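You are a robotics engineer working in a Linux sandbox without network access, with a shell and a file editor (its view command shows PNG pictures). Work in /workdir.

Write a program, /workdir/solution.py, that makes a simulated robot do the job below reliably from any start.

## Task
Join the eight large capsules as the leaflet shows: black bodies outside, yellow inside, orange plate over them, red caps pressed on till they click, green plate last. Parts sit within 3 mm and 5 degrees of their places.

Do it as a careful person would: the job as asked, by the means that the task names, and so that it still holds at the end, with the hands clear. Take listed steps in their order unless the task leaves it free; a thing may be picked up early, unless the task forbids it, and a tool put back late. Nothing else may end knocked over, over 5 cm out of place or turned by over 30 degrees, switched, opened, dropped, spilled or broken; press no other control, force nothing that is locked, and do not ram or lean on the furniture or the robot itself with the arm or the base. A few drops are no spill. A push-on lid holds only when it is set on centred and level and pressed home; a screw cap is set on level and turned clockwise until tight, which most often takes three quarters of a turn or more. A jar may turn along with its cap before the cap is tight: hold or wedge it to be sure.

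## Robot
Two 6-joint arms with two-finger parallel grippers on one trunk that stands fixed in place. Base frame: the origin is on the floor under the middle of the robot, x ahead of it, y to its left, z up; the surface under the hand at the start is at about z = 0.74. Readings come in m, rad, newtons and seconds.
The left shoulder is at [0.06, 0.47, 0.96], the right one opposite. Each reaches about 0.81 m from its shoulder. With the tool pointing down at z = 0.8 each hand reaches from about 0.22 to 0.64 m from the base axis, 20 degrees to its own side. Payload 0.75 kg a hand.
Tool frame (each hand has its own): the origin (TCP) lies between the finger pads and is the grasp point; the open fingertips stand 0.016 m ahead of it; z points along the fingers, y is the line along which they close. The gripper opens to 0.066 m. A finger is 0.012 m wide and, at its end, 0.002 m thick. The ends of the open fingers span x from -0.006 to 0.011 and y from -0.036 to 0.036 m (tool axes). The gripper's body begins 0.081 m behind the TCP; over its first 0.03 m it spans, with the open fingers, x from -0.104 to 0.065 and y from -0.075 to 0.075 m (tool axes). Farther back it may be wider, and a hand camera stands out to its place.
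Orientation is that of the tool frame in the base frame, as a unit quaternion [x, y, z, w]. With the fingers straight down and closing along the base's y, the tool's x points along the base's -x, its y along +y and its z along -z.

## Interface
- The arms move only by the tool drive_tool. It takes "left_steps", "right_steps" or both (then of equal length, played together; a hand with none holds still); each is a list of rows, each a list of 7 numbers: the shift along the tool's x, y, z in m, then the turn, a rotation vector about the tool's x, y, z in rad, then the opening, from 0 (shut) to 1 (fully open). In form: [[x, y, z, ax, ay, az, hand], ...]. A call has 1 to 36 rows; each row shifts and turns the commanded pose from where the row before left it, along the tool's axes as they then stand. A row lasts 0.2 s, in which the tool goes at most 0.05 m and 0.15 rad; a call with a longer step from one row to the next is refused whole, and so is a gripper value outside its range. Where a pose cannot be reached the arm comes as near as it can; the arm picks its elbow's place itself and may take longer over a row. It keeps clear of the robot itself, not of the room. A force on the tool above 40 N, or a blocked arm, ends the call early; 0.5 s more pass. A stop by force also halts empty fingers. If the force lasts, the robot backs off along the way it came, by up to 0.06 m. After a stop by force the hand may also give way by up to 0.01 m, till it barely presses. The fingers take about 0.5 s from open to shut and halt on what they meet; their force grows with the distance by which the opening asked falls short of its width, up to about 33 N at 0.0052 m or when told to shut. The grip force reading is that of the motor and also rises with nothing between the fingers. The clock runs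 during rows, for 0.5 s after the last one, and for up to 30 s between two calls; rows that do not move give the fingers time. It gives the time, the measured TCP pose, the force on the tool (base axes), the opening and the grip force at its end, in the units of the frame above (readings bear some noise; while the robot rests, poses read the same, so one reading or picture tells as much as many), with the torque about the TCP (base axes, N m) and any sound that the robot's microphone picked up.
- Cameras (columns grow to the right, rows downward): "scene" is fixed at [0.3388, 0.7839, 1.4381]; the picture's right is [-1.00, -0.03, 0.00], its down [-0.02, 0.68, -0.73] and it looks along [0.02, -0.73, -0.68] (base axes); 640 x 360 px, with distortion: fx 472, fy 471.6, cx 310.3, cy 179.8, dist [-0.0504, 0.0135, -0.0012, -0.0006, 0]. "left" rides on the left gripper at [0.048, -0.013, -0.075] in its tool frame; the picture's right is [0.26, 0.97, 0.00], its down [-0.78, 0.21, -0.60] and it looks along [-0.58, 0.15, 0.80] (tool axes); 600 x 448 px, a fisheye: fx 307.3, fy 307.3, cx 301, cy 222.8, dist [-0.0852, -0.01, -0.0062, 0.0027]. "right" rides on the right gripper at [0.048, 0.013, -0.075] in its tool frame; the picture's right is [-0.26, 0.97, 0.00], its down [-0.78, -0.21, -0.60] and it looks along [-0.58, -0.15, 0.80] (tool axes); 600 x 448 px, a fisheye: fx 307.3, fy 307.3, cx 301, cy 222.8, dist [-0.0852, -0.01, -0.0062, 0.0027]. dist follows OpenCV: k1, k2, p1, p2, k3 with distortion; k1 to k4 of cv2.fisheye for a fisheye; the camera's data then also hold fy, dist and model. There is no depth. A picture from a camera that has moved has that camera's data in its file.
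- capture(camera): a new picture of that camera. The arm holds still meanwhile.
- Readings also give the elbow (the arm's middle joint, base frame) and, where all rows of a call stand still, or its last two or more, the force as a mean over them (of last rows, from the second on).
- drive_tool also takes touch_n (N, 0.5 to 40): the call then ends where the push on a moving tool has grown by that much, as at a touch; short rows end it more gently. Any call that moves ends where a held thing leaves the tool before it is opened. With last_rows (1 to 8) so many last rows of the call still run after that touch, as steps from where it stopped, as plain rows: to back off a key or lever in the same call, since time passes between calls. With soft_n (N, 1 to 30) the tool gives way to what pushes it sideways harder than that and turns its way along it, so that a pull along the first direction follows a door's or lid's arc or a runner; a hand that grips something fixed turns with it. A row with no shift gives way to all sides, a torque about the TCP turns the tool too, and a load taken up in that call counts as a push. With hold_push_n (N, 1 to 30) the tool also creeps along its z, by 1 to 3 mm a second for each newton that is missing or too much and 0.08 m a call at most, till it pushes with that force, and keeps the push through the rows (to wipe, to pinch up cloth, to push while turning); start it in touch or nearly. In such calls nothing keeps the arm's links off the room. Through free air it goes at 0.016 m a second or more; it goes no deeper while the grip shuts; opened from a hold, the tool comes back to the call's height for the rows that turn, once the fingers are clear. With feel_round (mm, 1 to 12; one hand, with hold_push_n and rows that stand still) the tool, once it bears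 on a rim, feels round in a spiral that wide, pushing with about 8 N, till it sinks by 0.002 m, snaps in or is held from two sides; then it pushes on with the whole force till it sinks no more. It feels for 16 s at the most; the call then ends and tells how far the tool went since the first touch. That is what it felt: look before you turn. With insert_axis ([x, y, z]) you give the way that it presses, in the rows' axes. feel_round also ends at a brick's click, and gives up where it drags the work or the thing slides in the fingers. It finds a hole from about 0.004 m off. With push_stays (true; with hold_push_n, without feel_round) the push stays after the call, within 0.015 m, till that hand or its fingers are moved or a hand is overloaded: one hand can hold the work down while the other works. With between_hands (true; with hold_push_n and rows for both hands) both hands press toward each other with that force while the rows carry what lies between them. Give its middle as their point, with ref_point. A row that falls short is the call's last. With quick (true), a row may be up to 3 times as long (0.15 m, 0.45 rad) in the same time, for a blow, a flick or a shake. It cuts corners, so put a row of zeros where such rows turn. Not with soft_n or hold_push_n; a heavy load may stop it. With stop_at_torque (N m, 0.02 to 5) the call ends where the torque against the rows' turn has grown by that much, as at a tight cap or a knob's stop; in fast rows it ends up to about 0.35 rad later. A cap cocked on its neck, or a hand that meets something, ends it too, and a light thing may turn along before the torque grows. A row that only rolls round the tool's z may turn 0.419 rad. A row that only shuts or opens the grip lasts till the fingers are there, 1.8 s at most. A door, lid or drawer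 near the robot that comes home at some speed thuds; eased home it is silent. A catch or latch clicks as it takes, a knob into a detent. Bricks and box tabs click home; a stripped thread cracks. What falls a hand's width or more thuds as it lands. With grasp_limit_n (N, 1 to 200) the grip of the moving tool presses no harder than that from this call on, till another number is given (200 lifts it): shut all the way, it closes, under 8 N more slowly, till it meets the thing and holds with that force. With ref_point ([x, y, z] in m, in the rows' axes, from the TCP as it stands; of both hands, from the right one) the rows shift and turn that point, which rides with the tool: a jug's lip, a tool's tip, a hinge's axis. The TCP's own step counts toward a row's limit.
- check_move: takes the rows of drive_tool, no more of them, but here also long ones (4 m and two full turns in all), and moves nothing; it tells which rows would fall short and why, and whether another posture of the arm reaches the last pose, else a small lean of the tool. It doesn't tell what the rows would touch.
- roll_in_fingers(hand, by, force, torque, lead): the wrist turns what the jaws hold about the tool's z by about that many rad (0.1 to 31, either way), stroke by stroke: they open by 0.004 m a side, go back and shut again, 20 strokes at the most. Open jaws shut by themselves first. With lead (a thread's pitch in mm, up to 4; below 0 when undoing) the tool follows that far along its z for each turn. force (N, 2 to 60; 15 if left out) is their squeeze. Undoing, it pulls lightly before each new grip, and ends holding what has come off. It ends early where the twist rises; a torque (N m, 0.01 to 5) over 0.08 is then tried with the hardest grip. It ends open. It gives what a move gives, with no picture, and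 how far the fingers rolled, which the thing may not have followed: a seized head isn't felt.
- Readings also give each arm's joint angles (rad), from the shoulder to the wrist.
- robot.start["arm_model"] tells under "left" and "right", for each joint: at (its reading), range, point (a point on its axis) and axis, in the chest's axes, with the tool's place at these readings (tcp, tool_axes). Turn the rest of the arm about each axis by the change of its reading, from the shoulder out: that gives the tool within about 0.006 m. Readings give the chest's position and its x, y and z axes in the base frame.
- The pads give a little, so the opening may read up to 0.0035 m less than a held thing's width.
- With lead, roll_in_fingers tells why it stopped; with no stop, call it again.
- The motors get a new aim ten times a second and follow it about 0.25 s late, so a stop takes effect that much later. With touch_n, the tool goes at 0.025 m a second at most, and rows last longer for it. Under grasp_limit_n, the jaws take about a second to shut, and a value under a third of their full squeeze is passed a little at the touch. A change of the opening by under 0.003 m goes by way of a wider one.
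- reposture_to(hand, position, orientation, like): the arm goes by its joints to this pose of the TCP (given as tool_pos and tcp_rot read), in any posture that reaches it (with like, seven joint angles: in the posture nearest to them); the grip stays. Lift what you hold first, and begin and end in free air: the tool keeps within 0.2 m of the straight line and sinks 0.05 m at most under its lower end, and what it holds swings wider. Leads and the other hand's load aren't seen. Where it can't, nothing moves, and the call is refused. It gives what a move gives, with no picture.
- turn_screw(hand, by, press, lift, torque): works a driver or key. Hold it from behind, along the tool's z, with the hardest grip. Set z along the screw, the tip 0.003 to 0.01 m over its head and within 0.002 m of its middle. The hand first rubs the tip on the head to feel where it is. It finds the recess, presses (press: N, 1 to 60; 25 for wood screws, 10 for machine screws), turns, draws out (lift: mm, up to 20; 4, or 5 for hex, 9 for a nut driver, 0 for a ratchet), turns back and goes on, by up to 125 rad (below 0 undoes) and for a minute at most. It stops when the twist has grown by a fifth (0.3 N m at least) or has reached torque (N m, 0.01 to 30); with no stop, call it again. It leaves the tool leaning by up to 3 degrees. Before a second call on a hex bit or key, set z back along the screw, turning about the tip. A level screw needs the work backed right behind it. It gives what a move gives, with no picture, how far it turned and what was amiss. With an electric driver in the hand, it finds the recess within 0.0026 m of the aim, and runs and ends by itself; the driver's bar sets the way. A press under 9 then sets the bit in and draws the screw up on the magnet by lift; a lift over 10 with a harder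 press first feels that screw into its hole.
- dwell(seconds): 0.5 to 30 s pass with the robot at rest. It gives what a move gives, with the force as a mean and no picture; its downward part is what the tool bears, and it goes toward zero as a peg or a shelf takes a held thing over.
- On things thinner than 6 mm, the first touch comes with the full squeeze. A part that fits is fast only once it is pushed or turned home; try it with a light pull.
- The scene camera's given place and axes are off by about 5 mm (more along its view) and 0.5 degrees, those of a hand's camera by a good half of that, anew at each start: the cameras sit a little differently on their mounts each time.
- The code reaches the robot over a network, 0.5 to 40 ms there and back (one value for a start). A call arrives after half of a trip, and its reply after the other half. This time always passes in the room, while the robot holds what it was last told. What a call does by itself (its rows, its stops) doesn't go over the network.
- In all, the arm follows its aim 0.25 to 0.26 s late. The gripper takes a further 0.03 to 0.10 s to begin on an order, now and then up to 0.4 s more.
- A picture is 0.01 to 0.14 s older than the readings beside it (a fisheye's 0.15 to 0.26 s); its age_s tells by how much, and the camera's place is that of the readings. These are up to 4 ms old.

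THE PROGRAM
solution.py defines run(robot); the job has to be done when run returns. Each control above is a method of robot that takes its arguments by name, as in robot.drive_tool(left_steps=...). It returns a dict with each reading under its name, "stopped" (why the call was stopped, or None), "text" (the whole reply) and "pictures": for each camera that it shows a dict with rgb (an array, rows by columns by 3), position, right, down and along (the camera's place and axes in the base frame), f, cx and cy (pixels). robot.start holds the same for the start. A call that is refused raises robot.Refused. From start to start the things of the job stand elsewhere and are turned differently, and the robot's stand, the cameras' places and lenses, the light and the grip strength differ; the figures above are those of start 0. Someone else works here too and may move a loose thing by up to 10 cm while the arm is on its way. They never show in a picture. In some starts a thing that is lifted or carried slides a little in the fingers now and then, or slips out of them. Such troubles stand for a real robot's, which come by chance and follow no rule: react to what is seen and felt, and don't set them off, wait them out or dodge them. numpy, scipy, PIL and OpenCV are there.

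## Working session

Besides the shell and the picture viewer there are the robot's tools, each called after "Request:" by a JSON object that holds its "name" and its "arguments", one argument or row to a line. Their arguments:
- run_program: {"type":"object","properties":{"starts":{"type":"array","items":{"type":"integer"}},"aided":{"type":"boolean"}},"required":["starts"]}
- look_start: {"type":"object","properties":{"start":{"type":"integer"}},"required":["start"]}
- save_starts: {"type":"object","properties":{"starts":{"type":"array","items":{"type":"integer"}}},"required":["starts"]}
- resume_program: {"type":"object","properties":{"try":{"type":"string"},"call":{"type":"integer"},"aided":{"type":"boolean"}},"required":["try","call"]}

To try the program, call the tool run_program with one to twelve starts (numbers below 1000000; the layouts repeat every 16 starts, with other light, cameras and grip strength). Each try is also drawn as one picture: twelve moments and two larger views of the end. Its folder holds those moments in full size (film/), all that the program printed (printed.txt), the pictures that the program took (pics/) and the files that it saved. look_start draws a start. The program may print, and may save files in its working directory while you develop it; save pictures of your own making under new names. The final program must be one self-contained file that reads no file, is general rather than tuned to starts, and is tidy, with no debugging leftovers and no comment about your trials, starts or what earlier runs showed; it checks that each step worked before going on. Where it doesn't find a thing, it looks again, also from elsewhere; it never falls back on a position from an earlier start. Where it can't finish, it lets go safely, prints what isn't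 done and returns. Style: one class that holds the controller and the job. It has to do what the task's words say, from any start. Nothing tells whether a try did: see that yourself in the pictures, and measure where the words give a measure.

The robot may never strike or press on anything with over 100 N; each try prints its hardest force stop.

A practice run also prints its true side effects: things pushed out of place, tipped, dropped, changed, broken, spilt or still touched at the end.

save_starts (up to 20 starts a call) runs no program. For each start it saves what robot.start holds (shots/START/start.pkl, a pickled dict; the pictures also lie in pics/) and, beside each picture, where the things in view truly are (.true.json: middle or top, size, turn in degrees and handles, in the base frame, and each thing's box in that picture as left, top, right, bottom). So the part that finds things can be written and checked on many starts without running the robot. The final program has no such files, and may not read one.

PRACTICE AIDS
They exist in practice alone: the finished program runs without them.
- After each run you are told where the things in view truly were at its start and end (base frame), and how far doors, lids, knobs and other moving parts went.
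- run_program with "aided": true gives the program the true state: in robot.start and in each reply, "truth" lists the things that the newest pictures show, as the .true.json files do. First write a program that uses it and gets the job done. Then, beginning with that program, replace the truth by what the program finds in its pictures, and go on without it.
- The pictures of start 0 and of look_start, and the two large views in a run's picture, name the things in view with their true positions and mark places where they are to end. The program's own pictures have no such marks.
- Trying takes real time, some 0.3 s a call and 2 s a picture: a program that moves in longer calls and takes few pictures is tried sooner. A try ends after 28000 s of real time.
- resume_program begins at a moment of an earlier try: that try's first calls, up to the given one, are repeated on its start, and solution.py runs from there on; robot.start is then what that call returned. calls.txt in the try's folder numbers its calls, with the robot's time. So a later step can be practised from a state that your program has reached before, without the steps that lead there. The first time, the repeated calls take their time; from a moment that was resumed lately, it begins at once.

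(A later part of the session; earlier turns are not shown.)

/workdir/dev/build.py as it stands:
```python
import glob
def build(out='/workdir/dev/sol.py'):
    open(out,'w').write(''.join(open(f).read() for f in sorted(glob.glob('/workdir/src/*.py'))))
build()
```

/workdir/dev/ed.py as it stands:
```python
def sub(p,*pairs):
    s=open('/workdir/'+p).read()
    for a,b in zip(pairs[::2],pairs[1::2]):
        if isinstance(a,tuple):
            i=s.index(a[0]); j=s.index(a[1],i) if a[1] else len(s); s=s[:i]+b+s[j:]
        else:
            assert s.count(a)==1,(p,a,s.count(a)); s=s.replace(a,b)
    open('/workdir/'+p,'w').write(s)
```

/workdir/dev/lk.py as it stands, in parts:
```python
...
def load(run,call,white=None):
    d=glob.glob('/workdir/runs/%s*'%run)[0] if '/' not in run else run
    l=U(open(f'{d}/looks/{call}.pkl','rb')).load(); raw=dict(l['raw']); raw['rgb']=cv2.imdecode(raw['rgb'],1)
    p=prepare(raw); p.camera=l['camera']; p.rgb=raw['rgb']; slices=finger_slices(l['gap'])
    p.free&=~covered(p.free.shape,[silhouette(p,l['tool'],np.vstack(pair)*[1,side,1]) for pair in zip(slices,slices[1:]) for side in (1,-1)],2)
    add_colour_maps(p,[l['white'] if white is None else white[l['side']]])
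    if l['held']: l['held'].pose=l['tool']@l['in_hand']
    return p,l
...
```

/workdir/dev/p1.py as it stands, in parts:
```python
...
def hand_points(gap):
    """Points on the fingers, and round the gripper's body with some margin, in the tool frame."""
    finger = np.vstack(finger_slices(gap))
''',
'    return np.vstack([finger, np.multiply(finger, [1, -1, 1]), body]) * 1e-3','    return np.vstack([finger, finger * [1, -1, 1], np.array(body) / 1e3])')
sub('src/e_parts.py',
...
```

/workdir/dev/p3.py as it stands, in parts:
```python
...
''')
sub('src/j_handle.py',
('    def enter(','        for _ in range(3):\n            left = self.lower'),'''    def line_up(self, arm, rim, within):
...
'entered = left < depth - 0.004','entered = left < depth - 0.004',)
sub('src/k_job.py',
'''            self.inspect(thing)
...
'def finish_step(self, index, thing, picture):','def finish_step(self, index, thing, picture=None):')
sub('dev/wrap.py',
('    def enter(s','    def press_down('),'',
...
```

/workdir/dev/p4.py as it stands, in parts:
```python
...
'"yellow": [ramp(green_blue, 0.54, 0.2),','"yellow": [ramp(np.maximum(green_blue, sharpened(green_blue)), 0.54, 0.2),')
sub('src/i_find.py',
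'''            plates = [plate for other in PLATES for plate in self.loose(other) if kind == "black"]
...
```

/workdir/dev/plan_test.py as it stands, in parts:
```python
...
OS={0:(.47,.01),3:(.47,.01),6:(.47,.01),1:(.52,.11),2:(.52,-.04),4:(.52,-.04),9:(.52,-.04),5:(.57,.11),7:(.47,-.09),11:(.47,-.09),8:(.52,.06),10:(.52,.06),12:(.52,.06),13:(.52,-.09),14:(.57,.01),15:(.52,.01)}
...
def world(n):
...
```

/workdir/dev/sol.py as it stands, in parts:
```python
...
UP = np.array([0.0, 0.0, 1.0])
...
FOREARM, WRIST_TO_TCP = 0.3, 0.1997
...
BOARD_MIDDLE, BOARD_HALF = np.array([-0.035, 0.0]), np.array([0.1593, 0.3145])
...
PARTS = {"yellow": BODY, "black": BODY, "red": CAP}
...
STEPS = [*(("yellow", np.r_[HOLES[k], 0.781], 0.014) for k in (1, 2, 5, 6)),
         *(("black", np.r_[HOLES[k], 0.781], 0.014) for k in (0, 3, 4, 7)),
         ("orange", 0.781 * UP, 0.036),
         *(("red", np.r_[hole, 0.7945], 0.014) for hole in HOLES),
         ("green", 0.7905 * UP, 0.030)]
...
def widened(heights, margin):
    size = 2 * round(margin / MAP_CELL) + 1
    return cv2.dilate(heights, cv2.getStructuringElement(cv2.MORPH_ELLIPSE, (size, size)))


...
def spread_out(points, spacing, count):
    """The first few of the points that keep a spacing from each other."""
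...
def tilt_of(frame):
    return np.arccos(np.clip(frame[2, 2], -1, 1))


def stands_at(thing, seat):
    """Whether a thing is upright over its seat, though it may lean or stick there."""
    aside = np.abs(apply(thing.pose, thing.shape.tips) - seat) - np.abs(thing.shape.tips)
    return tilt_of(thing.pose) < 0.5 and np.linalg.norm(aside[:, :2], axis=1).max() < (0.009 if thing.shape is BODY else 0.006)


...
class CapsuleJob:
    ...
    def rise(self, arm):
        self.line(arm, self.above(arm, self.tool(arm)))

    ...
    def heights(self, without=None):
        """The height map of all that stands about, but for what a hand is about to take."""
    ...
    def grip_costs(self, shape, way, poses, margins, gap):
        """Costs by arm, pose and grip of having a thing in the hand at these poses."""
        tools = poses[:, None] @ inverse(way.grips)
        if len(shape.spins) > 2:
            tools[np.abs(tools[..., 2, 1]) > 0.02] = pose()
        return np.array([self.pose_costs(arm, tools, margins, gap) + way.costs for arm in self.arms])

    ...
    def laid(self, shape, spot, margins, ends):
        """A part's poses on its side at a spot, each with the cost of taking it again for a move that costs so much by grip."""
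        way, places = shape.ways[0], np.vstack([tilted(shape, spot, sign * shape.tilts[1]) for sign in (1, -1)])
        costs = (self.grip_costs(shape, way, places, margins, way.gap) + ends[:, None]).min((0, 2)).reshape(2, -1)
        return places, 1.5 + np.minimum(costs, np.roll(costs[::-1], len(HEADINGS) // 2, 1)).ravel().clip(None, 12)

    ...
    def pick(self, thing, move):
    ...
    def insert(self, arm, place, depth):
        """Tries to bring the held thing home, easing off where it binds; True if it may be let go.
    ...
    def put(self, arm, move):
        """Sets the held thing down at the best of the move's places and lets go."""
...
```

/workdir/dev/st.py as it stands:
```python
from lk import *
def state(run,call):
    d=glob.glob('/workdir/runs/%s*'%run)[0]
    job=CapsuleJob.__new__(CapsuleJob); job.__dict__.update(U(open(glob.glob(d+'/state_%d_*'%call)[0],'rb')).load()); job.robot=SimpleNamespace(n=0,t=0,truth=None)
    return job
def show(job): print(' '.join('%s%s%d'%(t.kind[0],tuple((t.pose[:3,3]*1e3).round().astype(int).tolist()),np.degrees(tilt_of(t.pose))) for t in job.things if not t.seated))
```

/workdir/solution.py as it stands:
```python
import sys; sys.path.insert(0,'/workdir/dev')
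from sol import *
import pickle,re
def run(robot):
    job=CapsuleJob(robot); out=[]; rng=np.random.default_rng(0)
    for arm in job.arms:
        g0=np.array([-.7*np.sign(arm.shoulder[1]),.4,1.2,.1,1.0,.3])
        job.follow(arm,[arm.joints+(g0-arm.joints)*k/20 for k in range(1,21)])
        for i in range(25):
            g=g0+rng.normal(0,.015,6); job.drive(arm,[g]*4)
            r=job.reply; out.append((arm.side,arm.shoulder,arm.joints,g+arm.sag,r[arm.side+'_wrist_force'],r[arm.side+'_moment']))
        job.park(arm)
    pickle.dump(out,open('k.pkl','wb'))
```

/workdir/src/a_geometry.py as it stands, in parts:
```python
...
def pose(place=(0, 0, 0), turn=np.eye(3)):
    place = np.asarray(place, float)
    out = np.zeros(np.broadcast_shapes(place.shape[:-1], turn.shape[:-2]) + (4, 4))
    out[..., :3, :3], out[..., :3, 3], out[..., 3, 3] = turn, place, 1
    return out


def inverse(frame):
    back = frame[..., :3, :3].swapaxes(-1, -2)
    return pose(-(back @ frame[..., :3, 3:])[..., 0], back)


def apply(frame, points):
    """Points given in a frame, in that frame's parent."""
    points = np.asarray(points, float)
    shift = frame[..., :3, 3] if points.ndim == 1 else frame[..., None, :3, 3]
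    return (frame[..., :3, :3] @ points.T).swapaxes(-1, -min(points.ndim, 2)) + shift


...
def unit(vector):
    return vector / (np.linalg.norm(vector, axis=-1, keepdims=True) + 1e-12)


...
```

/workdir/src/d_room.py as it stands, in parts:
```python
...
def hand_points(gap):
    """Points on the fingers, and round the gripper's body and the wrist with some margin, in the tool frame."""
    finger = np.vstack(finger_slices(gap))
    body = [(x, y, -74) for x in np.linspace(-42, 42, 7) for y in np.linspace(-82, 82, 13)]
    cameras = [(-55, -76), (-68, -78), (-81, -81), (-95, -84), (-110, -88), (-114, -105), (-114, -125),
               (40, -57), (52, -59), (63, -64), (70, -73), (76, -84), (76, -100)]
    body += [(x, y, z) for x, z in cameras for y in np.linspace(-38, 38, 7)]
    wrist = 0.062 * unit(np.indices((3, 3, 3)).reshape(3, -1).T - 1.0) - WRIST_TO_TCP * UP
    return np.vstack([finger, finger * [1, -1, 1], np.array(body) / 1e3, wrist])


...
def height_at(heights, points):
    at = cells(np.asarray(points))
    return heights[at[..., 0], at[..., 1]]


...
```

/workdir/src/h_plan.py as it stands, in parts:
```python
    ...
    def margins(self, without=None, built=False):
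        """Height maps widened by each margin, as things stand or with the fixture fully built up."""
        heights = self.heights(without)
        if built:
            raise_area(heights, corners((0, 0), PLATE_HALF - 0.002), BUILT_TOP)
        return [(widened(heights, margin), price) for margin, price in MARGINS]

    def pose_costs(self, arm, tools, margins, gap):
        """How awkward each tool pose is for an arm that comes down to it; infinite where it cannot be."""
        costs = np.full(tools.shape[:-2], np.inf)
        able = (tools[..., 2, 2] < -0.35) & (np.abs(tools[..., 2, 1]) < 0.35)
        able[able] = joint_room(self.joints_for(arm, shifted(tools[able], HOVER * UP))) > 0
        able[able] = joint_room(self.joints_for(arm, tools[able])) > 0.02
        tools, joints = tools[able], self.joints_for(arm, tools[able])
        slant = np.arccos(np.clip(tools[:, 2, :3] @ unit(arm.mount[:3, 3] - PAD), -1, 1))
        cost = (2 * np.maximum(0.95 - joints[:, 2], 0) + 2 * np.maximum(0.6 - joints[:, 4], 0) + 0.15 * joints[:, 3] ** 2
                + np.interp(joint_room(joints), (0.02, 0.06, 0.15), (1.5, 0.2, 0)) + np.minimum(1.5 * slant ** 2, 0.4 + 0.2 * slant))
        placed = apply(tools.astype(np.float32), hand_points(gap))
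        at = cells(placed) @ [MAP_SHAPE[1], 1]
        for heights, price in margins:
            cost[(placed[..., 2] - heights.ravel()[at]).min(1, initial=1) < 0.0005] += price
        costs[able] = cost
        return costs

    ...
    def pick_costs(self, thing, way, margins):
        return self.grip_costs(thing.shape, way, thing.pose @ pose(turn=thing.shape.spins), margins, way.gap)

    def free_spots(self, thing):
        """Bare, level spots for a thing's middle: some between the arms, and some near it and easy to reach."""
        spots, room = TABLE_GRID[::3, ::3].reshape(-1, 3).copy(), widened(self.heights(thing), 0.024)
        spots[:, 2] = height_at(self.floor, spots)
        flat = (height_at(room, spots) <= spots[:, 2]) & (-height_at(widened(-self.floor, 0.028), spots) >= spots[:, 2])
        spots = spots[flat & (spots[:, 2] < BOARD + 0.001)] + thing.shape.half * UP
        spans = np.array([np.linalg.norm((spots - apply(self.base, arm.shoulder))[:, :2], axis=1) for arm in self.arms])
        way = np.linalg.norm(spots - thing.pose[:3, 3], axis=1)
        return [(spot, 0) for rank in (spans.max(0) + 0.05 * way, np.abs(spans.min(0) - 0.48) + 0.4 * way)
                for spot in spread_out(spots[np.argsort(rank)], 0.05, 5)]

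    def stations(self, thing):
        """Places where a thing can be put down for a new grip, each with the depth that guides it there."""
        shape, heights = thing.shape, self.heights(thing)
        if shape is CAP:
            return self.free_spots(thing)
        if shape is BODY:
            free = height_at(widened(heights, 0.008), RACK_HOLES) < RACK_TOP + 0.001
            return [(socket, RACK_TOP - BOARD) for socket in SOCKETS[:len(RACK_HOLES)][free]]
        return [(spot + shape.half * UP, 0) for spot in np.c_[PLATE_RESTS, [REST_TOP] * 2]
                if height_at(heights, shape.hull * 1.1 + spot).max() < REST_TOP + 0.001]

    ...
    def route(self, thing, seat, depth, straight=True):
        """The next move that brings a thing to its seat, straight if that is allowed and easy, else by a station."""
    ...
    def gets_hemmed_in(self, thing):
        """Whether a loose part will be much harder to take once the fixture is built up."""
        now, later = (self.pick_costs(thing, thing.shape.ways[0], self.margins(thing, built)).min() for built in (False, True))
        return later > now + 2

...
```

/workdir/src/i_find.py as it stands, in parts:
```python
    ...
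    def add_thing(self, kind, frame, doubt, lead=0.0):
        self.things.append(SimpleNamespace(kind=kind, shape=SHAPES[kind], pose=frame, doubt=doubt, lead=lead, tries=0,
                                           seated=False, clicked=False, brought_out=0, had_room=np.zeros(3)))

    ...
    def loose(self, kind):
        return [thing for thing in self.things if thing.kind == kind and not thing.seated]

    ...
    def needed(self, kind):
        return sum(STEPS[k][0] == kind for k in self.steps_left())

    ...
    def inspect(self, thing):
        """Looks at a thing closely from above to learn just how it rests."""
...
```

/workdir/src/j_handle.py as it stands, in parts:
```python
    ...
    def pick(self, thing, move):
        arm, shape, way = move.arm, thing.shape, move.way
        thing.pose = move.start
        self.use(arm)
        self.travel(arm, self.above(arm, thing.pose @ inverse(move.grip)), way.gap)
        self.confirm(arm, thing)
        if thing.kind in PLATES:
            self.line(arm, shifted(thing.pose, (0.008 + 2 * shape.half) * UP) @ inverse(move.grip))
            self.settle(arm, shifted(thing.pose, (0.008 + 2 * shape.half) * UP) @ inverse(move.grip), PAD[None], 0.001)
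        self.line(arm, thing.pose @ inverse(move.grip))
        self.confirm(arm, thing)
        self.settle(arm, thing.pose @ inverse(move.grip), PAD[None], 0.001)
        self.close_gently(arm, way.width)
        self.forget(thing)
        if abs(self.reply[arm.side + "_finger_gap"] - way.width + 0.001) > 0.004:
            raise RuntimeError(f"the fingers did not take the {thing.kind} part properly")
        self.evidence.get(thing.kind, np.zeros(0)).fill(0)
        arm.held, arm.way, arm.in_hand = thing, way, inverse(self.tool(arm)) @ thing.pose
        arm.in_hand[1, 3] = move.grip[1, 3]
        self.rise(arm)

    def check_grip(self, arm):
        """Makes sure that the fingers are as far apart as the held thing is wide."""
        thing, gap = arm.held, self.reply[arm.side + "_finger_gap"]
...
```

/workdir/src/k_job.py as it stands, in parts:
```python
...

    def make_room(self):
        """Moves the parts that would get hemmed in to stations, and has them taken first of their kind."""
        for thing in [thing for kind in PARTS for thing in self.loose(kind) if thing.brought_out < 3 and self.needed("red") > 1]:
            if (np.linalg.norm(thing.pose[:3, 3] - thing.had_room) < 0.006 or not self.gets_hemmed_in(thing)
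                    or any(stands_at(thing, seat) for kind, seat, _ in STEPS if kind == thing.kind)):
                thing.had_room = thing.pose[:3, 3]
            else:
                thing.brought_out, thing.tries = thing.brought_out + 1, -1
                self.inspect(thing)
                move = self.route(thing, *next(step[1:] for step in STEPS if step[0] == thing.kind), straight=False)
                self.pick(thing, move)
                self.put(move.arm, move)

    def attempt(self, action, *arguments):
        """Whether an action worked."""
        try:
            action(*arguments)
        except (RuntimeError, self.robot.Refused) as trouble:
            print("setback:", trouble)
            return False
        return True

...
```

```bash
cd /workdir/dev; python - <<'E'
from ed import sub
sub('src/j_handle.py',"""        self.rise(arm)
        thing.clicked = self.clicks > clicks

    def straighten""","""        self.rise(arm)
        thing.clicked |= self.clicks > clicks

    def straighten""")
E
python build.py; time python plan_test.py "range(16)"
```

```text
0 (0.47, 0.01) [early r[98.  6.] 2.7] yL0.4 yL0.1 yL0.1 yL0.1 bL0.2 bL0.2 bL0.3 bL0.1 oL1.1 rL1.1 rL1.3 rL1.0 rR1.6 rR1.0 rR1.2 - - gR0.2  4s
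1 (0.52, 0.11) yL0.4 yL0.1 yL0.1 yL0.1 bL0.1 bL0.1 bL0.1 bL0.1 oL1.1 rL1.0 rR2.9L1.3 rL1.0 rL1.1 rR1.6 rR2.9L1.3 - - gR3.5L0.4  7s
2 (0.52, -0.04) yR0.4 yL0.5 yR0.4 yL0.4 bR0.5 bL0.4 bR0.4 bL0.4 oR1.5 rR1.0 rR1.0 rR1.1 rR1.4 rR1.0 rR1.0 - - gR0.2  3s
3 (0.47, 0.01) [early r[ 69. -35.] 2.4] yL0.6 yL0.1 yR0.9 yL0.4 bL0.1 bL0.2 bL0.3 bL0.1 oL1.1 rL1.1 rR1.3 r(117)R16.7R6.6~14R1.1 rR1.3 rR1.0 r(180)R16.7R5.2~14R1.0 - - gR1.1  32s
4 (0.52, -0.04) [early r[97. 11.] 4.1] yR0.4 yR2.0 yR0.1 yL0.4 bR0.4 bL0.4 bR0.4 bL0.4 oR1.5 rR1.0 rR1.1 rR1.1 rR1.2 rR1.0 rR1.1 - - gR0.1  4s
5 (0.57, 0.11) yL0.4 yL0.1 yL0.1 yL0.1 bL0.5 bL0.1 bL0.2 bL0.1 oL1.2 rL1.4 rL2.0 rL1.0 rL1.0 rL1.8 rR2.9L1.3 r(117)R5.7R4.2~14L1.3 - gR8.3L0.6  16s
6 (0.47, 0.01) yR0.8 yL0.4 yL0.1 yL0.1 bL0.1 bL0.2 bL0.3 bL0.1 oL1.1 rR1.3 rR1.0 rR1.1 rR1.2 rR1.0 rR1.1 - - gR0.1  3s
7 (0.47, -0.09) yR0.4 yR0.1 yR0.1 yR0.1 bL2.0R0.4 bL0.4 bL1.7R0.4 bL0.5 oR1.4 rR1.0 rR1.0 rR1.1 rR1.3 rR1.0 rR1.1 - - gR0.1  5s
8 (0.52, 0.06) yL0.4 yL0.1 yL0.1 yL0.1 bL0.3 bL0.2 bL0.2 bL0.1 oL1.1 rL1.5 rL1.0 rR2.9L1.3 rR3.0L1.4 rR2.0 rR1.2 - - gR1.5  5s
9 (0.52, -0.04) [early r[94. 70.] 4.3] yR0.7 yL0.5 yL0.3 yL0.1 bR0.4 bL0.4 bL2.3 bL0.1 oR1.5 rR1.0 rR1.1 rR1.2 rR1.1 rR2.3 rR1.3 - - gR0.1  4s
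10 (0.52, 0.06) [early r[ 74. -20.] 2.9] yL0.9 yL0.1 yL0.1 yL0.1 bL0.1 bL0.1 bL0.2 bL0.1 oL1.1 rL1.0 rL1.0 rL1.1 rL2.5 rR1.3 rR1.2 - - gR1.5  4s
11 (0.47, -0.09) yR0.7 yL0.6 yR0.4 yL0.4 bR2.6 bL0.4 bL1.7R0.4 bL0.4 oR1.4 rR1.0 rR1.0 rR1.0 rR1.0 rR1.0 r(153)R16.5R16.1R16.1R16.1R16.1 - - gR0.8  33s
12 (0.52, 0.06) yL0.4 yL0.1 yL0.1 yL0.1 bL0.3 bL0.1 bL0.2 bL0.1 oL1.1 rL1.1 rR1.8 r(153)L17.0L16.1L16.1L16.1L16.1 rR4.1L1.4 rR1.3 rR1.2 - - gFAIL[102. -37. 758.]  35s
13 (0.52, -0.09) [early r[ 74. 100.] 5.0] yR0.4 yL1.4 yR0.4 yL0.7 bL1.7R0.4 bL0.9 b(89)L4.0R0.4 bL0.6 oR1.4 rR1.1 rR1.0 rR1.0 rR1.0 rR1.0 r(153)R10.1R4.3~14R1.0 - - gR1.1  23s
14 (0.57, 0.01) [earlyFAIL] yL0.9 yL0.2 yL0.3 yL0.1 bR6.2 bL0.5 bL1.0 bL0.1 oL2.7 rR3.5 rR2.0 rR2.8L1.5 rR3.5L1.9 rR1.3 rR1.3 - - gR3.1L1.8  8s
15 (0.52, 0.01) [early r[ 73. -63.] 2.8] yL0.4 yL0.1 yL0.1 yL0.1 bL1.2 bL0.1 bR0.4 bL0.4 oL1.4 rR1.5 rR1.1 rR1.4 rR2.2 rR1.0 rR1.1 - - gR0.5  4s
real	1m42.338s
user	3m7.424s
sys	0m7.353s
```

```bash
cd /workdir/dev; cp ../src/d_room.py /tmp/d_room.py; sed -i 's/wrist = 0.062 \*/wrist = 0.001 */' ../src/d_room.py; python build.py; python plan_test.py "[3,11,12,14]"; cp /tmp/d_room.py ../src/d_room.py; python build.py
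```

```text
3 (0.47, 0.01) [early r[ 69. -35.] 2.4] yL0.6 yL0.1 yR0.9 yL0.4 bL0.1 bL0.2 bL0.3 bL0.1 oL1.1 rL1.1 rR1.3 r(117)R7.9R4.6~14R1.1 rR1.3 rR1.0 r(180)R6.9R4.2~14R1.0 - - gR1.1  35s
11 (0.47, -0.09) yR0.7 yL0.6 yR0.4 yL0.4 bR2.6 bL0.4 bL1.7R0.4 bL0.4 oR1.4 rR1.0 rR1.0 rR1.0 rR1.0 rR1.0 r(153)R13.6L7.1~14R1.4 - - gR0.8  19s
12 (0.52, 0.06) yL0.4 yL0.1 yL0.1 yL0.1 bL0.3 bL0.1 bL0.2 bL0.1 oL1.1 rL1.1 rR1.8 r(153)L7.1L3.9~7L1.0 rR4.1L1.4 rR1.3 rR1.2 - - gL8.7L0.1  17s
14 (0.57, 0.01) [earlyFAIL] yL0.9 yL0.2 yL0.3 yL0.1 bR6.2 bL0.5 bL1.0 bL0.1 oL2.7 rR3.5 rR2.0 rR2.8L1.5 rR3.5L1.9 rR1.3 rR1.3 - - gR3.1L1.8  8s
```

```bash
cd /workdir/dev; python - <<'E'
from ed import sub
sub('src/d_room.py',"round the gripper's body and the wrist with","round the gripper's body with",
"""    wrist = 0.062 * unit(np.indices((3, 3, 3)).reshape(3, -1).T - 1.0) - WRIST_TO_TCP * UP
    return np.vstack([finger, finger * [1, -1, 1], np.array(body) / 1e3, wrist])""","    return np.vstack([finger, finger * [1, -1, 1], np.array(body) / 1e3])")
sub('src/h_plan.py',"""        costs = np.full(tools.shape[:-2], np.inf)
        able = (tools[..., 2, 2] < -0.35) & (np.abs(tools[..., 2, 1]) < 0.35)
""","""        costs, wrists = np.full(tools.shape[:-2], np.inf), tools[..., :3, 3] - WRIST_TO_TCP * tools[..., :3, 2]
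        able = (tools[..., 2, 2] < -0.35) & (np.abs(tools[..., 2, 1]) < 0.35) & (wrists[..., 2] > height_at(self.ground, wrists) + 0.07)
""")
E
python build.py; python plan_test.py "[3,11,12,14,5,13]"; cat > /tmp/k.py <<'E'
import sys; sys.path.insert(0,'/workdir/dev')
from st import *
out=pickle.load(open('/workdir/runs/028_start15/probe.pkl','rb'))
pts=hand_points(.066)
rows=[]
for tool,j,text in out:
    P=apply(tool,pts); hit=((P[:,0]<.195)&(P[:,2]<.84)).any(); w=tool[:3,3]-.2*tool[:3,2]
    bad='robot' in text
    if not hit: rows.append((w[0],w[1],w[2],bad))
rows.sort()
print(len(rows)); print(' '.join('%s(%d,%d,%d)'%('BAD' if r[3] else '',r[0]*1e3,r[1]*1e3,r[2]*1e3) for r in rows if r[0]<.22 and r[2]<.93))
E
python /tmp/k.py
```

```text
3 (0.47, 0.01) [early r[ 69. -35.] 2.4] yL0.6 yL0.1 yR0.9 yL0.4 bL0.1 bL0.2 bL0.3 bL0.1 oL1.1 rL1.1 rR1.3 r(117)R16.7R6.6~14R1.1 rR1.3 rR1.0 r(180)R16.7R5.2~14R1.0 - - gR1.1  31s
11 (0.47, -0.09) yR0.7 yL0.6 yR0.4 yL0.4 bR2.6 bL0.4 bL1.7R0.4 bL0.4 oR1.4 rR1.0 rR1.0 rR1.0 rR1.0 rR1.0 r(153)R16.5R16.1R16.1R16.1R16.1 - - gR0.8  32s
12 (0.52, 0.06) yL0.4 yL0.1 yL0.1 yL0.1 bL0.3 bL0.1 bL0.2 bL0.1 oL1.1 rL1.1 rR1.8 r(153)L7.1L3.9~7L1.0 rR4.1L1.4 rR1.3 rR1.2 - - gL8.7L0.1  15s
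14 (0.57, 0.01) [earlyFAIL] yL0.9 yL0.2 yL0.3 yL0.1 bR6.2 bL0.5 bL1.0 bL0.1 oL2.7 rR3.5 rR2.0 rR2.8L1.5 rR3.5L1.9 rR1.3 rR1.3 - - gR3.1L1.8  7s
5 (0.57, 0.11) yL0.4 yL0.1 yL0.1 yL0.1 bL0.5 bL0.1 bL0.2 bL0.1 oL1.2 rL1.4 rL2.0 rL1.0 rL1.0 rL1.8 rR2.9L1.3 r(117)R5.7R4.2~7L1.3 - gR8.3L0.6  15s
13 (0.52, -0.09) [early r[ 74. 100.] 5.0] yR0.4 yL1.4 yR0.4 yL0.7 bL1.7R0.4 bL0.9 b(89)L4.0R0.4 bL0.6 oR1.4 rR1.1 rR1.0 rR1.0 rR1.0 rR1.0 r(153)R7.7R4.6~14R1.0 - - gR1.1  21s
67
(181,48,884) (187,75,888)
```

```bash
cd /workdir/dev; python - <<'E'
from ed import sub
sub('src/h_plan.py',"""        way = np.linalg.norm(spots - thing.pose[:3, 3], axis=1)
        return [(spot, 0) for rank in (spans.max(0) + 0.05 * way, np.abs(spans.min(0) - 0.48) + 0.4 * way)
""","""        way, cramped = np.linalg.norm(spots - thing.pose[:3, 3], axis=1), np.maximum(0.38 - apply(inverse(self.base), spots)[:, 0], 0)
        return [(spot, 0) for rank in (spans.max(0) + 0.05 * way, np.abs(spans.min(0) - 0.48) + 0.4 * way + 3 * cramped)
""")
E
python build.py; python plan_test.py "[3,11,12,7,5,13]"; cat > /tmp/k.py <<'E'
import sys; sys.path.insert(0,'/workdir/dev')
from plan_test import *
job=world(14)
for t in job.things:
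    if t.kind in PARTS:
        a,b=(job.pick_costs(t,t.shape.ways[0],job.margins(t,x)).min() for x in (False,True))
        print(t.kind,(t.pose[:3,3]*1e3).round(),int(np.degrees(tilt_of(t.pose))),round(a,1),round(b,1))
    else: print(t.kind,(t.pose[:3,3]*1e3).round())
E
python /tmp/k.py
```

```text
3 (0.47, 0.01) [early r[ 69. -35.] 2.4] yL0.6 yL0.1 yR0.9 yL0.4 bL0.1 bL0.2 bL0.3 bL0.1 oL1.1 rL1.1 rR1.3 r(117)R16.7R5.1~14R1.1 rR1.3 rR1.0 r(180)R16.7L7.7L4.2~7L1.0 - - gR1.4  35s
11 (0.47, -0.09) yR0.7 yL0.6 yR0.4 yL0.4 bR2.6 bL0.4 bL1.7R0.4 bL0.4 oR1.4 rR1.0 rR1.0 rR1.0 rR1.0 rR1.0 r(153)R16.5R16.1R16.1R16.1R16.1 - - gR0.8  32s
12 (0.52, 0.06) yL0.4 yL0.1 yL0.1 yL0.1 bL0.3 bL0.1 bL0.2 bL0.1 oL1.1 rL1.1 rR1.8 r(153)L6.8L4.0~7L1.0 rR4.1L1.4 rR1.3 rR1.2 - - gL8.7L0.1  15s
7 (0.47, -0.09) yR0.4 yR0.1 yR0.1 yR0.1 bL2.0R0.4 bL0.4 bL1.7R0.4 bL0.5 oR1.4 rR1.0 rR1.0 rR1.1 rR1.3 rR1.0 rR1.1 - - gR0.1  5s
5 (0.57, 0.11) yL0.4 yL0.1 yL0.1 yL0.1 bL0.5 bL0.1 bL0.2 bL0.1 oL1.2 rL1.4 rL2.0 rL1.0 rL1.0 rL1.8 rR2.9L1.3 r(117)R5.7R4.1~7L1.3 - gR8.3L0.6  13s
13 (0.52, -0.09) [early r[ 74. 100.] 5.1] yR0.4 yL1.4 yR0.4 yL0.7 bL1.7R0.4 bL0.9 b(89)L4.0R0.4 bL0.6 oR1.4 rR1.1 rR1.0 rR1.0 rR1.0 rR1.0 r(153)R7.7R4.6~14R1.0 - - gR1.1  18s
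black [-150.  215.  769.] 0 0.0 0.0
yellow [107. 213. 769.] 0 0.0 0.0
yellow [ 48. 162. 769.] 0 0.0 0.0
black [103. -61. 769.] 0 3.4 inf
black [-188.  242.  769.] 0 0.0 0.0
yellow [-66. 208. 769.] 0 0.1 0.1
yellow [-212.  -37.  757.] 0 0.1 0.1
black [-179.  285.  769.] 0 0.0 0.0
orange [-125.    0.  767.]
green [ -59. -408.  746.]
red [-145. -273.  762.] 0 0.0 0.0
red [-191. -333.  750.] 0 0.0 0.0
red [ -32. -292.  762.] 0 0.1 0.1
red [ 117. -134.  762.] 0 1.3 1.4
red [  40. -266.  762.] 0 0.0 0.0
red [-101. -148.  762.] 0 0.1 0.1
```

```bash
cd /workdir/dev; cat > /tmp/k.py <<'E'
import sys; sys.path.insert(0,'/workdir/dev')
from plan_test import *
def f(n):
    job=world(n); job.things=[t for t in job.things if t.kind=='green']; margins=job.margins(None,True); shape=CAP; usual=shape.ways[0]
    room=widened(job.heights(),.024); out='L%d %s\n'%(n,OS[n])
    for x in (.135+.03,.09,.05,-.05,-.1,-.14,-.166,-.226):
        out+='%5d '%(x*1e3)
        for y in (.4,.346,.286,.24,.15,.075,0,-.075,-.15,-.24,-.286,-.346,-.4):
            spot=np.array([x,y,0]); spot[2]=height_at(job.floor,spot)
            if height_at(room,spot)>spot[2] or spot[2]>BOARD+.001 or spot[2]==0: out+='   . '; continue
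            spot=spot+shape.half*UP
            up=job.grip_costs(shape,usual,pose(spot,shape.spins),margins,usual.gap)
            lean=np.minimum(np.roll(up,2,2),np.roll(up,-2,2)).min(1)
            out+='%4.1f '%job.laid(shape,spot,margins,lean)[1].min()
        out+='\n'
    return out
with Pool(2) as p:
    for o in p.map(f,[11,3,5,13]): print(o)
E
python /tmp/k.py
```

```text
L11 (0.47, -0.09)
  165 13.5 13.5 13.5 13.5 13.5 13.5 13.5 13.5 13.5 13.5    .    . 13.5 
   90 13.5 13.5  2.7  2.8 13.5 13.5 13.5 13.5    .    .    .    . 13.5 
   50 13.5 13.5  2.7  2.7 13.5    .    .    . 13.5    .    .    . 13.5 
  -50 13.5 13.5    .    .    .    .    .    . 13.5  3.7  3.2 13.5 13.5 
 -100 13.5 13.5    .    .    . 13.5 13.5 13.5    .    .    . 13.5 13.5 
 -140 13.5 13.5    .    .    . 13.5 13.5 13.5 13.5 13.5  3.9 13.5 13.5 
 -166 13.5 13.5  3.6  4.2 13.5 13.5 13.5 13.5 13.5 13.5  3.4 13.5 13.5 
 -226 13.5 13.5 13.5 13.5 13.5 13.5 13.5 13.5 13.5 13.5 13.5 13.5 13.5 

L3 (0.47, 0.01)
  165 13.5 13.5 13.5 13.5 13.5 13.5 13.5 13.5 13.5 13.5 13.5 13.5 13.5 
   90 13.5 13.5  2.6  2.7 13.5 13.5 13.5 13.5    .    .  2.8 13.5 13.5 
   50 13.5 13.5  2.6  2.7 13.5    .    .    . 13.5    .    .    .    . 
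  -50 13.5 13.5    .    .    .    .    .    . 13.5  4.0  3.5 13.5 13.5 
 -100 13.5 13.5    .    .    . 13.5 13.5 13.5    .    .    . 13.5 13.5 
 -140 13.5 13.5    .    .    . 13.5 13.5 13.5 13.5  8.6  3.9 13.5 13.5 
 -166 13.5 13.5  4.3 13.5 13.5 13.5 13.5 13.5 13.5  4.4  2.6 13.5 13.5 
 -226 13.5 13.5 13.5 13.5 13.5 13.5 13.5 13.5 13.5 13.5 13.5 13.5 13.5 

L5 (0.57, 0.11)
  165 13.5 13.5 13.5 13.5 13.5 13.5 13.5 13.5 13.5 13.5 13.5 13.5 13.5 
   90 13.5 13.5  2.8  3.1 13.5 13.5 13.5 13.5    .    .    . 13.5 13.5 
   50 13.5 13.5  2.7  2.7 13.5    .    .    .    .    .    . 13.5 13.5 
  -50 13.5 13.5    .    .    .    .    .    . 13.5  3.6  3.4 13.5 13.5 
 -100 13.5 13.5    .    .    .  8.0 10.4  6.9    .    .    . 13.5 13.5 
 -140 13.5 13.5    .    .    .  3.6  3.6  2.7  2.7  2.7  2.7 13.5 13.5 
 -166 13.5 13.5  2.5  2.7  2.7  2.7  2.6  2.7  2.7  2.6  2.6 13.5 13.5 
 -226 13.5 13.5 13.5 13.5 13.5 13.5 13.5 13.5 13.5 13.5 13.5 13.5 13.5 

L13 (0.52, -0.09)
  165 13.5 13.5 13.5 13.5 13.5 13.5 13.5 13.5 13.5 13.5 13.5 13.5 13.5 
   90 13.5 13.5  2.8  2.8 13.5 13.5 13.5 13.5    .    .    .    .    . 
   50 13.5 13.5  2.7  2.7 13.5    .    .    . 13.5    .    .    .    . 
  -50 13.5 13.5    .    .    .    .    .    . 13.5  3.5  3.0 13.5 13.5 
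 -100 13.5 13.5    .    .    .  6.9 10.4  7.5    .    .    . 13.5 13.5 
 -140 13.5 13.5    .    .    .  2.7  3.5  3.3  2.8  4.3  3.2 13.5 13.5 
 -166 13.5 13.5  2.6  2.6  2.8 13.5  2.8  2.6  2.6  2.8  2.5 13.5 13.5 
 -226 13.5 13.5 13.5 13.5 13.5 13.5 13.5 13.5 13.5 13.5 13.5 13.5 13.5 
```

```bash
cd /workdir/dev; python - <<'E'
from ed import sub
sub('src/h_plan.py',('    def free_spots','        spots, room'),'''    def free_spots(self, thing):
        """Bare, level spots for a thing's middle: some between the arms, and some near it and easy to reach.

        A fallen part also gets spots along the board's edge, beyond which the hand's cameras can swing low.
        """
''',
("        way, cramped","    def stations"),'''        way = np.linalg.norm(spots - thing.pose[:3, 3], axis=1)
        ranks = [(spans.max(0) + 0.05 * way, 0.05, 5), (np.abs(spans.min(0) - 0.48) + 0.4 * way, 0.05, 5)]
        if tilt_of(thing.pose) > 1:
            inset = (BOARD_HALF - np.abs(spots[:, :2] - BOARD_MIDDLE)).min(1)
            ranks = [(rank, spacing, 2) for rank, spacing, _ in ranks] + [(np.where(inset > 0, inset, 1) + 0.01 * way, 0.08, 12)]
        return [(spot, 0) for rank, spacing, count in ranks for spot in spread_out(spots[np.argsort(rank)], spacing, count)]

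''')
sub('src/k_job.py',('    def make_room','    def attempt'),'''    def make_room(self):
        """Moves the parts that would get hemmed in to stations, and has them taken first of their kind."""
        for thing in [thing for kind in PARTS for thing in self.loose(kind) if thing.brought_out < 3 and self.needed("red") > 1]:
            seats = [step[1:] for step in STEPS if step[0] == thing.kind]
            known, thing.judged_at = np.linalg.norm(thing.pose[:3, 3] - thing.judged_at) < 0.006, thing.pose[:3, 3]
            if not (known or any(stands_at(thing, seat) for seat, _ in seats)) and self.gets_hemmed_in(thing):
                thing.tries = -1
                self.inspect(thing)
                thing.judged_at = thing.pose[:3, 3]
                move = self.route(thing, *seats[0], straight=False)
                thing.brought_out, thing.judged_at = thing.brought_out + 1, np.zeros(3)
                self.pick(thing, move)
                self.put(move.arm, move)

''')
sub('src/i_find.py','had_room=','judged_at=')
sub('dev/wrap.py','had_room=','judged_at=')
E
python build.py; python plan_test.py "[3,11,12,5,13]"
```

```text
3 (0.47, 0.01) [early r[ 69. -35.] 2.4] yL0.6 yL0.1 yR0.9 yL0.4 bL0.1 bL0.2 bL0.3 bL0.1 oL1.1 rL1.1 rR1.3 r(117)R7.2R4.5~7R1.1 rR1.3 rR1.0 r(180)L7.8L4.4~14L1.0 - - gR1.4  34s
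11 (0.47, -0.09) yR0.7 yL0.6 yR0.4 yL0.4 bR2.6 bL0.4 bL1.7R0.4 bL0.4 oR1.4 rR1.0 rR1.0 rR1.0 rR1.0 rR1.0 r(153)R5.9R3.9~7R1.0 - - gR0.8  19s
12 (0.52, 0.06) yL0.4 yL0.1 yL0.1 yL0.1 bL0.3 bL0.1 bL0.2 bL0.1 oL1.1 rL1.1 rR1.8 r(153)L6.8L3.9~7L1.0 rR4.1L1.4 rR1.3 rR1.2 - - gL8.7L0.1  20s
5 (0.57, 0.11) yL0.4 yL0.1 yL0.1 yL0.1 bL0.5 bL0.1 bL0.2 bL0.1 oL1.2 rL1.4 rL2.0 rL1.0 rL1.0 rL1.8 rR2.9L1.3 r(117)R5.6R4.0~7L1.3 - gR8.3L0.6  17s
13 (0.52, -0.09) [early r[ 74. 100.] 5.0] yR0.4 yL1.4 yR0.4 yL0.7 bL1.7R0.4 bL0.9 b(89)L4.0R0.4 bL0.6 oR1.4 rR1.1 rR1.0 rR1.0 rR1.0 rR1.0 r(153)R5.6R3.9~7R1.0 - - gR1.1  21s
```

```bash
cd /workdir; printf "import sys; sys.path.insert(0,'/workdir/dev'); import wrap\ndef run(robot): wrap.run(robot)\n" > solution.py
```

```text
(no output)
```

Request:
{"name": "run_program", "arguments": {
  "starts": [25,30,26,19,31,20],
  "aided": true
}}

```text
start 25: the program ran to its end; ended at 1462 s after 885 calls; force stops 0; side effects: none; picture: runs/030_start25/film.png
truly, at the start (base frame, m): large charcoal capsule body middle [0.309, 0.152, 0.757], turned -105.0 degrees; large turmeric capsule body middle [0.446, 0.108, 0.769], turned -77.0 degrees; large turmeric capsule body middle [0.337, 0.096, 0.769], turned -13.0 degrees; large charcoal capsule body middle [0.303, 0.028, 0.757], turned 94.0 degrees; large charcoal capsule body middle [0.403, 0.327, 0.757], turned -44.0 degrees; large turmeric capsule body middle [0.551, 0.24, 0.769], turned 72.0 degrees; large turmeric capsule body middle [0.462, 0.156, 0.769], turned 117.0 degrees; large charcoal capsule body middle [0.449, 0.288, 0.757], turned 87.0 degrees; large middle plate middle [0.395, -0.04, 0.767], turned -90.0 degrees; large capping plate middle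 [0.61, -0.253, 0.77], turned -90.0 degrees; large red cap middle [0.398, -0.367, 0.75], turned -39.0 degrees; large red cap middle [0.339, -0.203, 0.762], turned -54.0 degrees; large red cap middle [0.668, -0.296, 0.75], turned 157.0 degrees; large red cap middle [0.308, -0.064, 0.75], turned 173.0 degrees; large red cap middle [0.302, -0.142, 0.75], turned -129.0 degrees; large red cap middle [0.614, 0.03, 0.762], turned -60.0 degrees
truly, at the end (base frame, m): large turmeric capsule body middle [0.506, -0.022, 0.781], turned 140.0 degrees; large middle plate middle [0.52, -0.04, 0.781], turned -90.0 degrees; large capping plate middle [0.519, -0.04, 0.79], turned -90.0 degrees; large red cap middle [0.506, 0.014, 0.795], turned -115.0 degrees; large red cap middle [0.506, -0.094, 0.795], turned 99.0 degrees; large red cap middle [0.506, -0.022, 0.795], turned -158.0 degrees; large red cap middle [0.534, 0.015, 0.795], turned 157.0 degrees; large red cap middle [0.506, -0.058, 0.795], turned 65.0 degrees; large red cap middle [0.534, -0.058, 0.795], turned -36.0 degrees; large red cap middle [0.534, -0.094, 0.795], turned 155.0 degrees; large red cap middle [0.534, -0.022, 0.795], turned -37.0 degrees; green t-shirt middle [0.471, 0.7, 0.77], its own corners (two of the hem, then the upper outer ends) [[0.37, 0.716, 0.746], [0.514, 0.782, 0.753], [0.512, 0.755, 0.745], [0.391, 0.659, 0.745]], the middle of its top edge [0.505, 0.681, 0.754], 22% lying open; washing basket middle [0.467, 0.825, 0.77], turned -90.0 degrees; cloth tray middle [0.425, -0.875, 0.762], turned -90.0 degrees
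done

start 30: the program ran to its end; ended at 1332 s after 800 calls; force stops 0; side effects: none; picture: runs/030_start30/film.png
truly, at the start (base frame, m): large charcoal capsule body middle [0.42, 0.225, 0.769], turned -6.0 degrees; large turmeric capsule body middle [0.677, 0.223, 0.769], turned -146.0 degrees; large turmeric capsule body middle [0.618, 0.172, 0.769], turned -42.0 degrees; large charcoal capsule body middle [0.673, -0.051, 0.769], turned 77.0 degrees; large charcoal capsule body middle [0.382, 0.252, 0.769], turned 57.0 degrees; large turmeric capsule body middle [0.504, 0.218, 0.769], turned -100.0 degrees; large turmeric capsule body middle [0.358, -0.027, 0.757], turned 90.0 degrees; large charcoal capsule body middle [0.391, 0.295, 0.769], turned -84.0 degrees; large middle plate middle [0.445, 0.01, 0.767], turned -90.0 degrees; large capping plate middle [0.511, -0.398, 0.746], turned -7.0 degrees; large red cap middle [0.425, -0.263, 0.762], turned 143.0 degrees; large red cap middle [0.379, -0.323, 0.75], turned 156.0 degrees; large red cap middle [0.538, -0.282, 0.762], turned -137.0 degrees; large red cap middle [0.687, -0.124, 0.762], turned 162.0 degrees; large red cap middle [0.61, -0.256, 0.762], turned 141.0 degrees; large red cap middle [0.469, -0.138, 0.762], turned -127.0 degrees
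truly, at the end (base frame, m): large charcoal capsule body middle [0.555, 0.064, 0.781], turned 121.0 degrees; large middle plate middle [0.569, 0.01, 0.781], turned -90.0 degrees; large capping plate middle [0.511, -0.398, 0.746], turned -7.0 degrees; large red cap middle [0.555, -0.009, 0.795], turned -37.0 degrees; large red cap middle [0.556, 0.028, 0.795], turned -93.0 degrees; large red cap middle [0.555, -0.045, 0.795], turned 170.0 degrees; large red cap middle [0.584, -0.044, 0.795], turned 121.0 degrees; large red cap middle [0.583, 0.029, 0.795], turned 149.0 degrees; large red cap middle [0.584, -0.007, 0.795], turned 173.0 degrees; large red cap middle [0.583, 0.065, 0.795], turned -95.0 degrees; large red cap middle [0.742, -0.239, 0.748], turned 88.0 degrees; green t-shirt middle [0.521, 0.75, 0.77], its own corners (two of the hem, then the upper outer ends) [[0.42, 0.766, 0.746], [0.564, 0.832, 0.753], [0.562, 0.805, 0.745], [0.441, 0.709, 0.745]], the middle of its top edge [0.555, 0.731, 0.754], 22% lying open; cloth tray middle [0.475, -0.825, 0.762], turned -90.0 degrees
not done: step 17 (red), step 18 (green)

start 26: the program ran to its end; ended at 1574 s after 1051 calls; force stops 0; side effects: none; picture: runs/030_start26/film.png
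truly, at the start (base frame, m): large charcoal capsule body middle [0.612, 0.113, 0.769], turned -69.0 degrees; large turmeric capsule body middle [0.592, 0.307, 0.769], turned 74.0 degrees; large turmeric capsule body middle [0.615, 0.074, 0.769], turned -25.0 degrees; large charcoal capsule body middle [0.541, 0.256, 0.769], turned -52.0 degrees; large charcoal capsule body middle [0.476, 0.424, 0.757], turned 95.0 degrees; large turmeric capsule body middle [0.355, 0.271, 0.769], turned 114.0 degrees; large turmeric capsule body middle [0.59, 0.351, 0.769], turned 111.0 degrees; large charcoal capsule body middle [0.559, 0.408, 0.757], turned -115.0 degrees; large middle plate middle [0.395, 0.06, 0.767], turned -90.0 degrees; large capping plate middle [0.61, -0.153, 0.77], turned -90.0 degrees; large red cap middle [0.316, -0.027, 0.75], turned 162.0 degrees; large red cap middle [0.475, 0.196, 0.762], turned 5.0 degrees; large red cap middle [0.594, 0.04, 0.762], turned 129.0 degrees; large red cap middle [0.514, -0.288, 0.75], turned 42.0 degrees; large red cap middle [0.309, 0.04, 0.75], turned 0.0 degrees; large red cap middle [0.345, -0.243, 0.762], turned 118.0 degrees
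truly, at the end (base frame, m): large middle plate middle [0.52, 0.06, 0.781], turned -90.0 degrees; large capping plate middle [0.52, 0.06, 0.79], turned -90.0 degrees; large red cap middle [0.534, 0.115, 0.795], turned 58.0 degrees; large red cap middle [0.534, 0.042, 0.795], turned 104.0 degrees; large red cap middle [0.534, 0.006, 0.795], turned 149.0 degrees; large red cap middle [0.506, 0.078, 0.795], turned -77.0 degrees; large red cap middle [0.534, 0.078, 0.795], turned 157.0 degrees; large red cap middle [0.505, 0.043, 0.795], turned -84.0 degrees; large red cap middle [0.505, 0.007, 0.795], turned 46.0 degrees; large red cap middle [0.506, 0.114, 0.795], turned -43.0 degrees; cloth tray middle [0.425, -0.775, 0.762], turned -90.0 degrees; green t-shirt middle [0.471, 0.8, 0.77], its own corners (two of the hem, then the upper outer ends) [[0.371, 0.816, 0.746], [0.515, 0.882, 0.753], [0.513, 0.854, 0.745], [0.391, 0.758, 0.745]], the middle of its top edge [0.506, 0.781, 0.754], 22% lying open
done

start 19: the program ran to its end; ended at 1314 s after 782 calls; force stops 0; side effects: none; picture: runs/030_start19/film.png
truly, at the start (base frame, m): large charcoal capsule body middle [0.515, 0.214, 0.769], turned -45.0 degrees; large turmeric capsule body middle [0.567, 0.076, 0.769], turned 161.0 degrees; large turmeric capsule body middle [0.607, -0.031, 0.757], turned 9.0 degrees; large charcoal capsule body middle [0.55, 0.221, 0.769], turned 56.0 degrees; large charcoal capsule body middle [0.28, 0.074, 0.769], turned -102.0 degrees; large turmeric capsule body middle [0.572, 0.018, 0.769], turned 146.0 degrees; large turmeric capsule body middle [0.316, 0.296, 0.769], turned 111.0 degrees; large charcoal capsule body middle [0.279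, 0.12, 0.769], turned -129.0 degrees; large middle plate middle [0.345, 0.01, 0.767], turned -90.0 degrees; large capping plate middle [0.493, -0.326, 0.756], turned 84.0 degrees; large red cap middle [0.639, -0.107, 0.749], turned -155.0 degrees; large red cap middle [0.247, -0.036, 0.75], turned -133.0 degrees; large red cap middle [0.312, -0.144, 0.762], turned 127.0 degrees; large red cap middle [0.394, -0.142, 0.762], turned -140.0 degrees; large red cap middle [0.539, -0.025, 0.762], turned -83.0 degrees; large red cap middle [0.398, -0.097, 0.762], turned -168.0 degrees
truly, at the end (base frame, m): large middle plate middle [0.47, 0.01, 0.781], turned -90.0 degrees; large capping plate middle [0.47, 0.01, 0.79], turned -90.0 degrees; large red cap middle [0.484, 0.064, 0.795], turned 53.0 degrees; large red cap middle [0.455, 0.065, 0.795], turned -45.0 degrees; large red cap middle [0.456, -0.044, 0.795], turned -71.0 degrees; large red cap middle [0.484, 0.028, 0.795], turned 129.0 degrees; large red cap middle [0.483, -0.045, 0.795], turned -9.0 degrees; large red cap middle [0.484, -0.009, 0.795], turned -48.0 degrees; large red cap middle [0.455, 0.027, 0.795], turned 128.0 degrees; large red cap middle [0.455, -0.008, 0.795], turned -9.0 degrees; green t-shirt middle [0.421, 0.75, 0.77], its own corners (two of the hem, then the upper outer ends) [[0.321, 0.766, 0.746], [0.465, 0.832, 0.753], [0.463, 0.804, 0.745], [0.341, 0.708, 0.745]], the middle of its top edge [0.456, 0.731, 0.754], 22% lying open; cloth tray middle [0.375, -0.825, 0.762], turned -90.0 degrees; washing basket middle [0.417, 0.875, 0.77], turned -90.0 degrees
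done

start 31: the program ran to its end; ended at 1142 s after 709 calls; force stops 0; side effects: none; picture: runs/030_start31/film.png
truly, at the start (base frame, m): large charcoal capsule body middle [0.584, 0.239, 0.769], turned -62.0 degrees; large turmeric capsule body middle [0.368, 0.354, 0.757], turned 51.0 degrees; large turmeric capsule body middle [0.355, 0.208, 0.769], turned -9.0 degrees; large charcoal capsule body middle [0.353, 0.141, 0.769], turned -89.0 degrees; large charcoal capsule body middle [0.314, 0.021, 0.757], turned 141.0 degrees; large turmeric capsule body middle [0.524, 0.362, 0.757], turned -180.0 degrees; large charcoal capsule body middle [0.584, 0.169, 0.769], turned 37.0 degrees; large middle plate middle [0.395, 0.01, 0.767], turned -90.0 degrees; large capping plate middle [0.61, -0.203, 0.77], turned -90.0 degrees; large red cap middle [0.326, -0.242, 0.762], turned 59.0 degrees; large red cap middle [0.465, -0.156, 0.762], turned -165.0 degrees; large red cap middle [0.359, -0.304, 0.762], turned -104.0 degrees; large red cap middle [0.303, -0.177, 0.75], turned -155.0 degrees; large red cap middle [0.593, -0.053, 0.762], turned 25.0 degrees; large red cap middle [0.536, -0.362, 0.75], turned -43.0 degrees; large red cap middle [0.535, -0.298, 0.762], turned 18.0 degrees
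truly, at the end (base frame, m): large middle plate middle [0.519, 0.01, 0.781], turned -90.0 degrees; large capping plate middle [0.52, 0.01, 0.79], turned -90.0 degrees; large red cap middle [0.506, -0.008, 0.795], turned -149.0 degrees; large red cap middle [0.534, 0.028, 0.795], turned -89.0 degrees; large red cap middle [0.506, 0.028, 0.795], turned 60.0 degrees; large red cap middle [0.534, 0.064, 0.795], turned 49.0 degrees; large red cap middle [0.534, -0.044, 0.795], turned 103.0 degrees; large red cap middle [0.506, 0.063, 0.795], turned -156.0 degrees; large red cap middle [0.506, -0.044, 0.795], turned 152.0 degrees; large red cap middle [0.533, -0.008, 0.795], turned -141.0 degrees; green t-shirt middle [0.471, 0.75, 0.77], its own corners (two of the hem, then the upper outer ends) [[0.371, 0.766, 0.746], [0.515, 0.832, 0.753], [0.513, 0.804, 0.745], [0.391, 0.708, 0.745]], the middle of its top edge [0.506, 0.731, 0.754], 22% lying open; cloth tray middle [0.425, -0.825, 0.762], turned -90.0 degrees; washing basket middle [0.467, 0.875, 0.77], turned -90.0 degrees
done

start 20: the program ran to its end; ended at 1286 s after 802 calls; force stops 0; side effects: none; picture: runs/030_start20/film.png
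truly, at the start (base frame, m): large charcoal capsule body middle [0.346, 0.161, 0.769], turned -79.0 degrees; large turmeric capsule body middle [0.36, 0.125, 0.769], turned 170.0 degrees; large turmeric capsule body middle [0.655, -0.078, 0.757], turned -61.0 degrees; large charcoal capsule body middle [0.327, 0.052, 0.769], turned 27.0 degrees; large charcoal capsule body middle [0.329, -0.025, 0.769], turned 157.0 degrees; large turmeric capsule body middle [0.607, 0.228, 0.769], turned -31.0 degrees; large turmeric capsule body middle [0.445, -0.023, 0.769], turned -93.0 degrees; large charcoal capsule body middle [0.547, 0.165, 0.769], turned -9.0 degrees; large middle plate middle [0.395, -0.04, 0.767], turned -90.0 degrees; large capping plate middle [0.61, -0.253, 0.77], turned -90.0 degrees; large red cap middle [0.367, -0.35, 0.762], turned -170.0 degrees; large red cap middle [0.617, -0.029, 0.762], turned 89.0 degrees; large red cap middle [0.41, -0.375, 0.75], turned 55.0 degrees; large red cap middle [0.424, -0.292, 0.762], turned -104.0 degrees; large red cap middle [0.519, -0.348, 0.762], turned -115.0 degrees; large red cap middle [0.541, -0.262, 0.762], turned 25.0 degrees
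truly, at the end (base frame, m): large charcoal capsule body middle [0.506, 0.014, 0.781], turned 136.0 degrees; large turmeric capsule body middle [0.506, -0.058, 0.781], turned 140.0 degrees; large turmeric capsule body middle [0.534, -0.022, 0.781], turned -105.0 degrees; large charcoal capsule body middle [0.506, -0.094, 0.781], turned -58.0 degrees; large charcoal capsule body middle [0.534, -0.094, 0.781], turned 57.0 degrees; large turmeric capsule body middle [0.506, -0.022, 0.781], turned -58.0 degrees; large turmeric capsule body middle [0.533, -0.058, 0.781], turned -146.0 degrees; large charcoal capsule body middle [0.534, 0.014, 0.781], turned -125.0 degrees; large middle plate middle [0.519, -0.041, 0.781], turned -90.0 degrees; large capping plate middle [0.52, -0.04, 0.79], turned -90.0 degrees; large red cap middle [0.506, -0.058, 0.795], turned 9.0 degrees; large red cap middle [0.534, -0.094, 0.795], turned -23.0 degrees; large red cap middle [0.506, 0.014, 0.795], turned 162.0 degrees; large red cap middle [0.534, 0.014, 0.795], turned -5.0 degrees; large red cap middle [0.506, -0.094, 0.795], turned 12.0 degrees; large red cap middle [0.534, -0.022, 0.795], turned -82.0 degrees
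done
```

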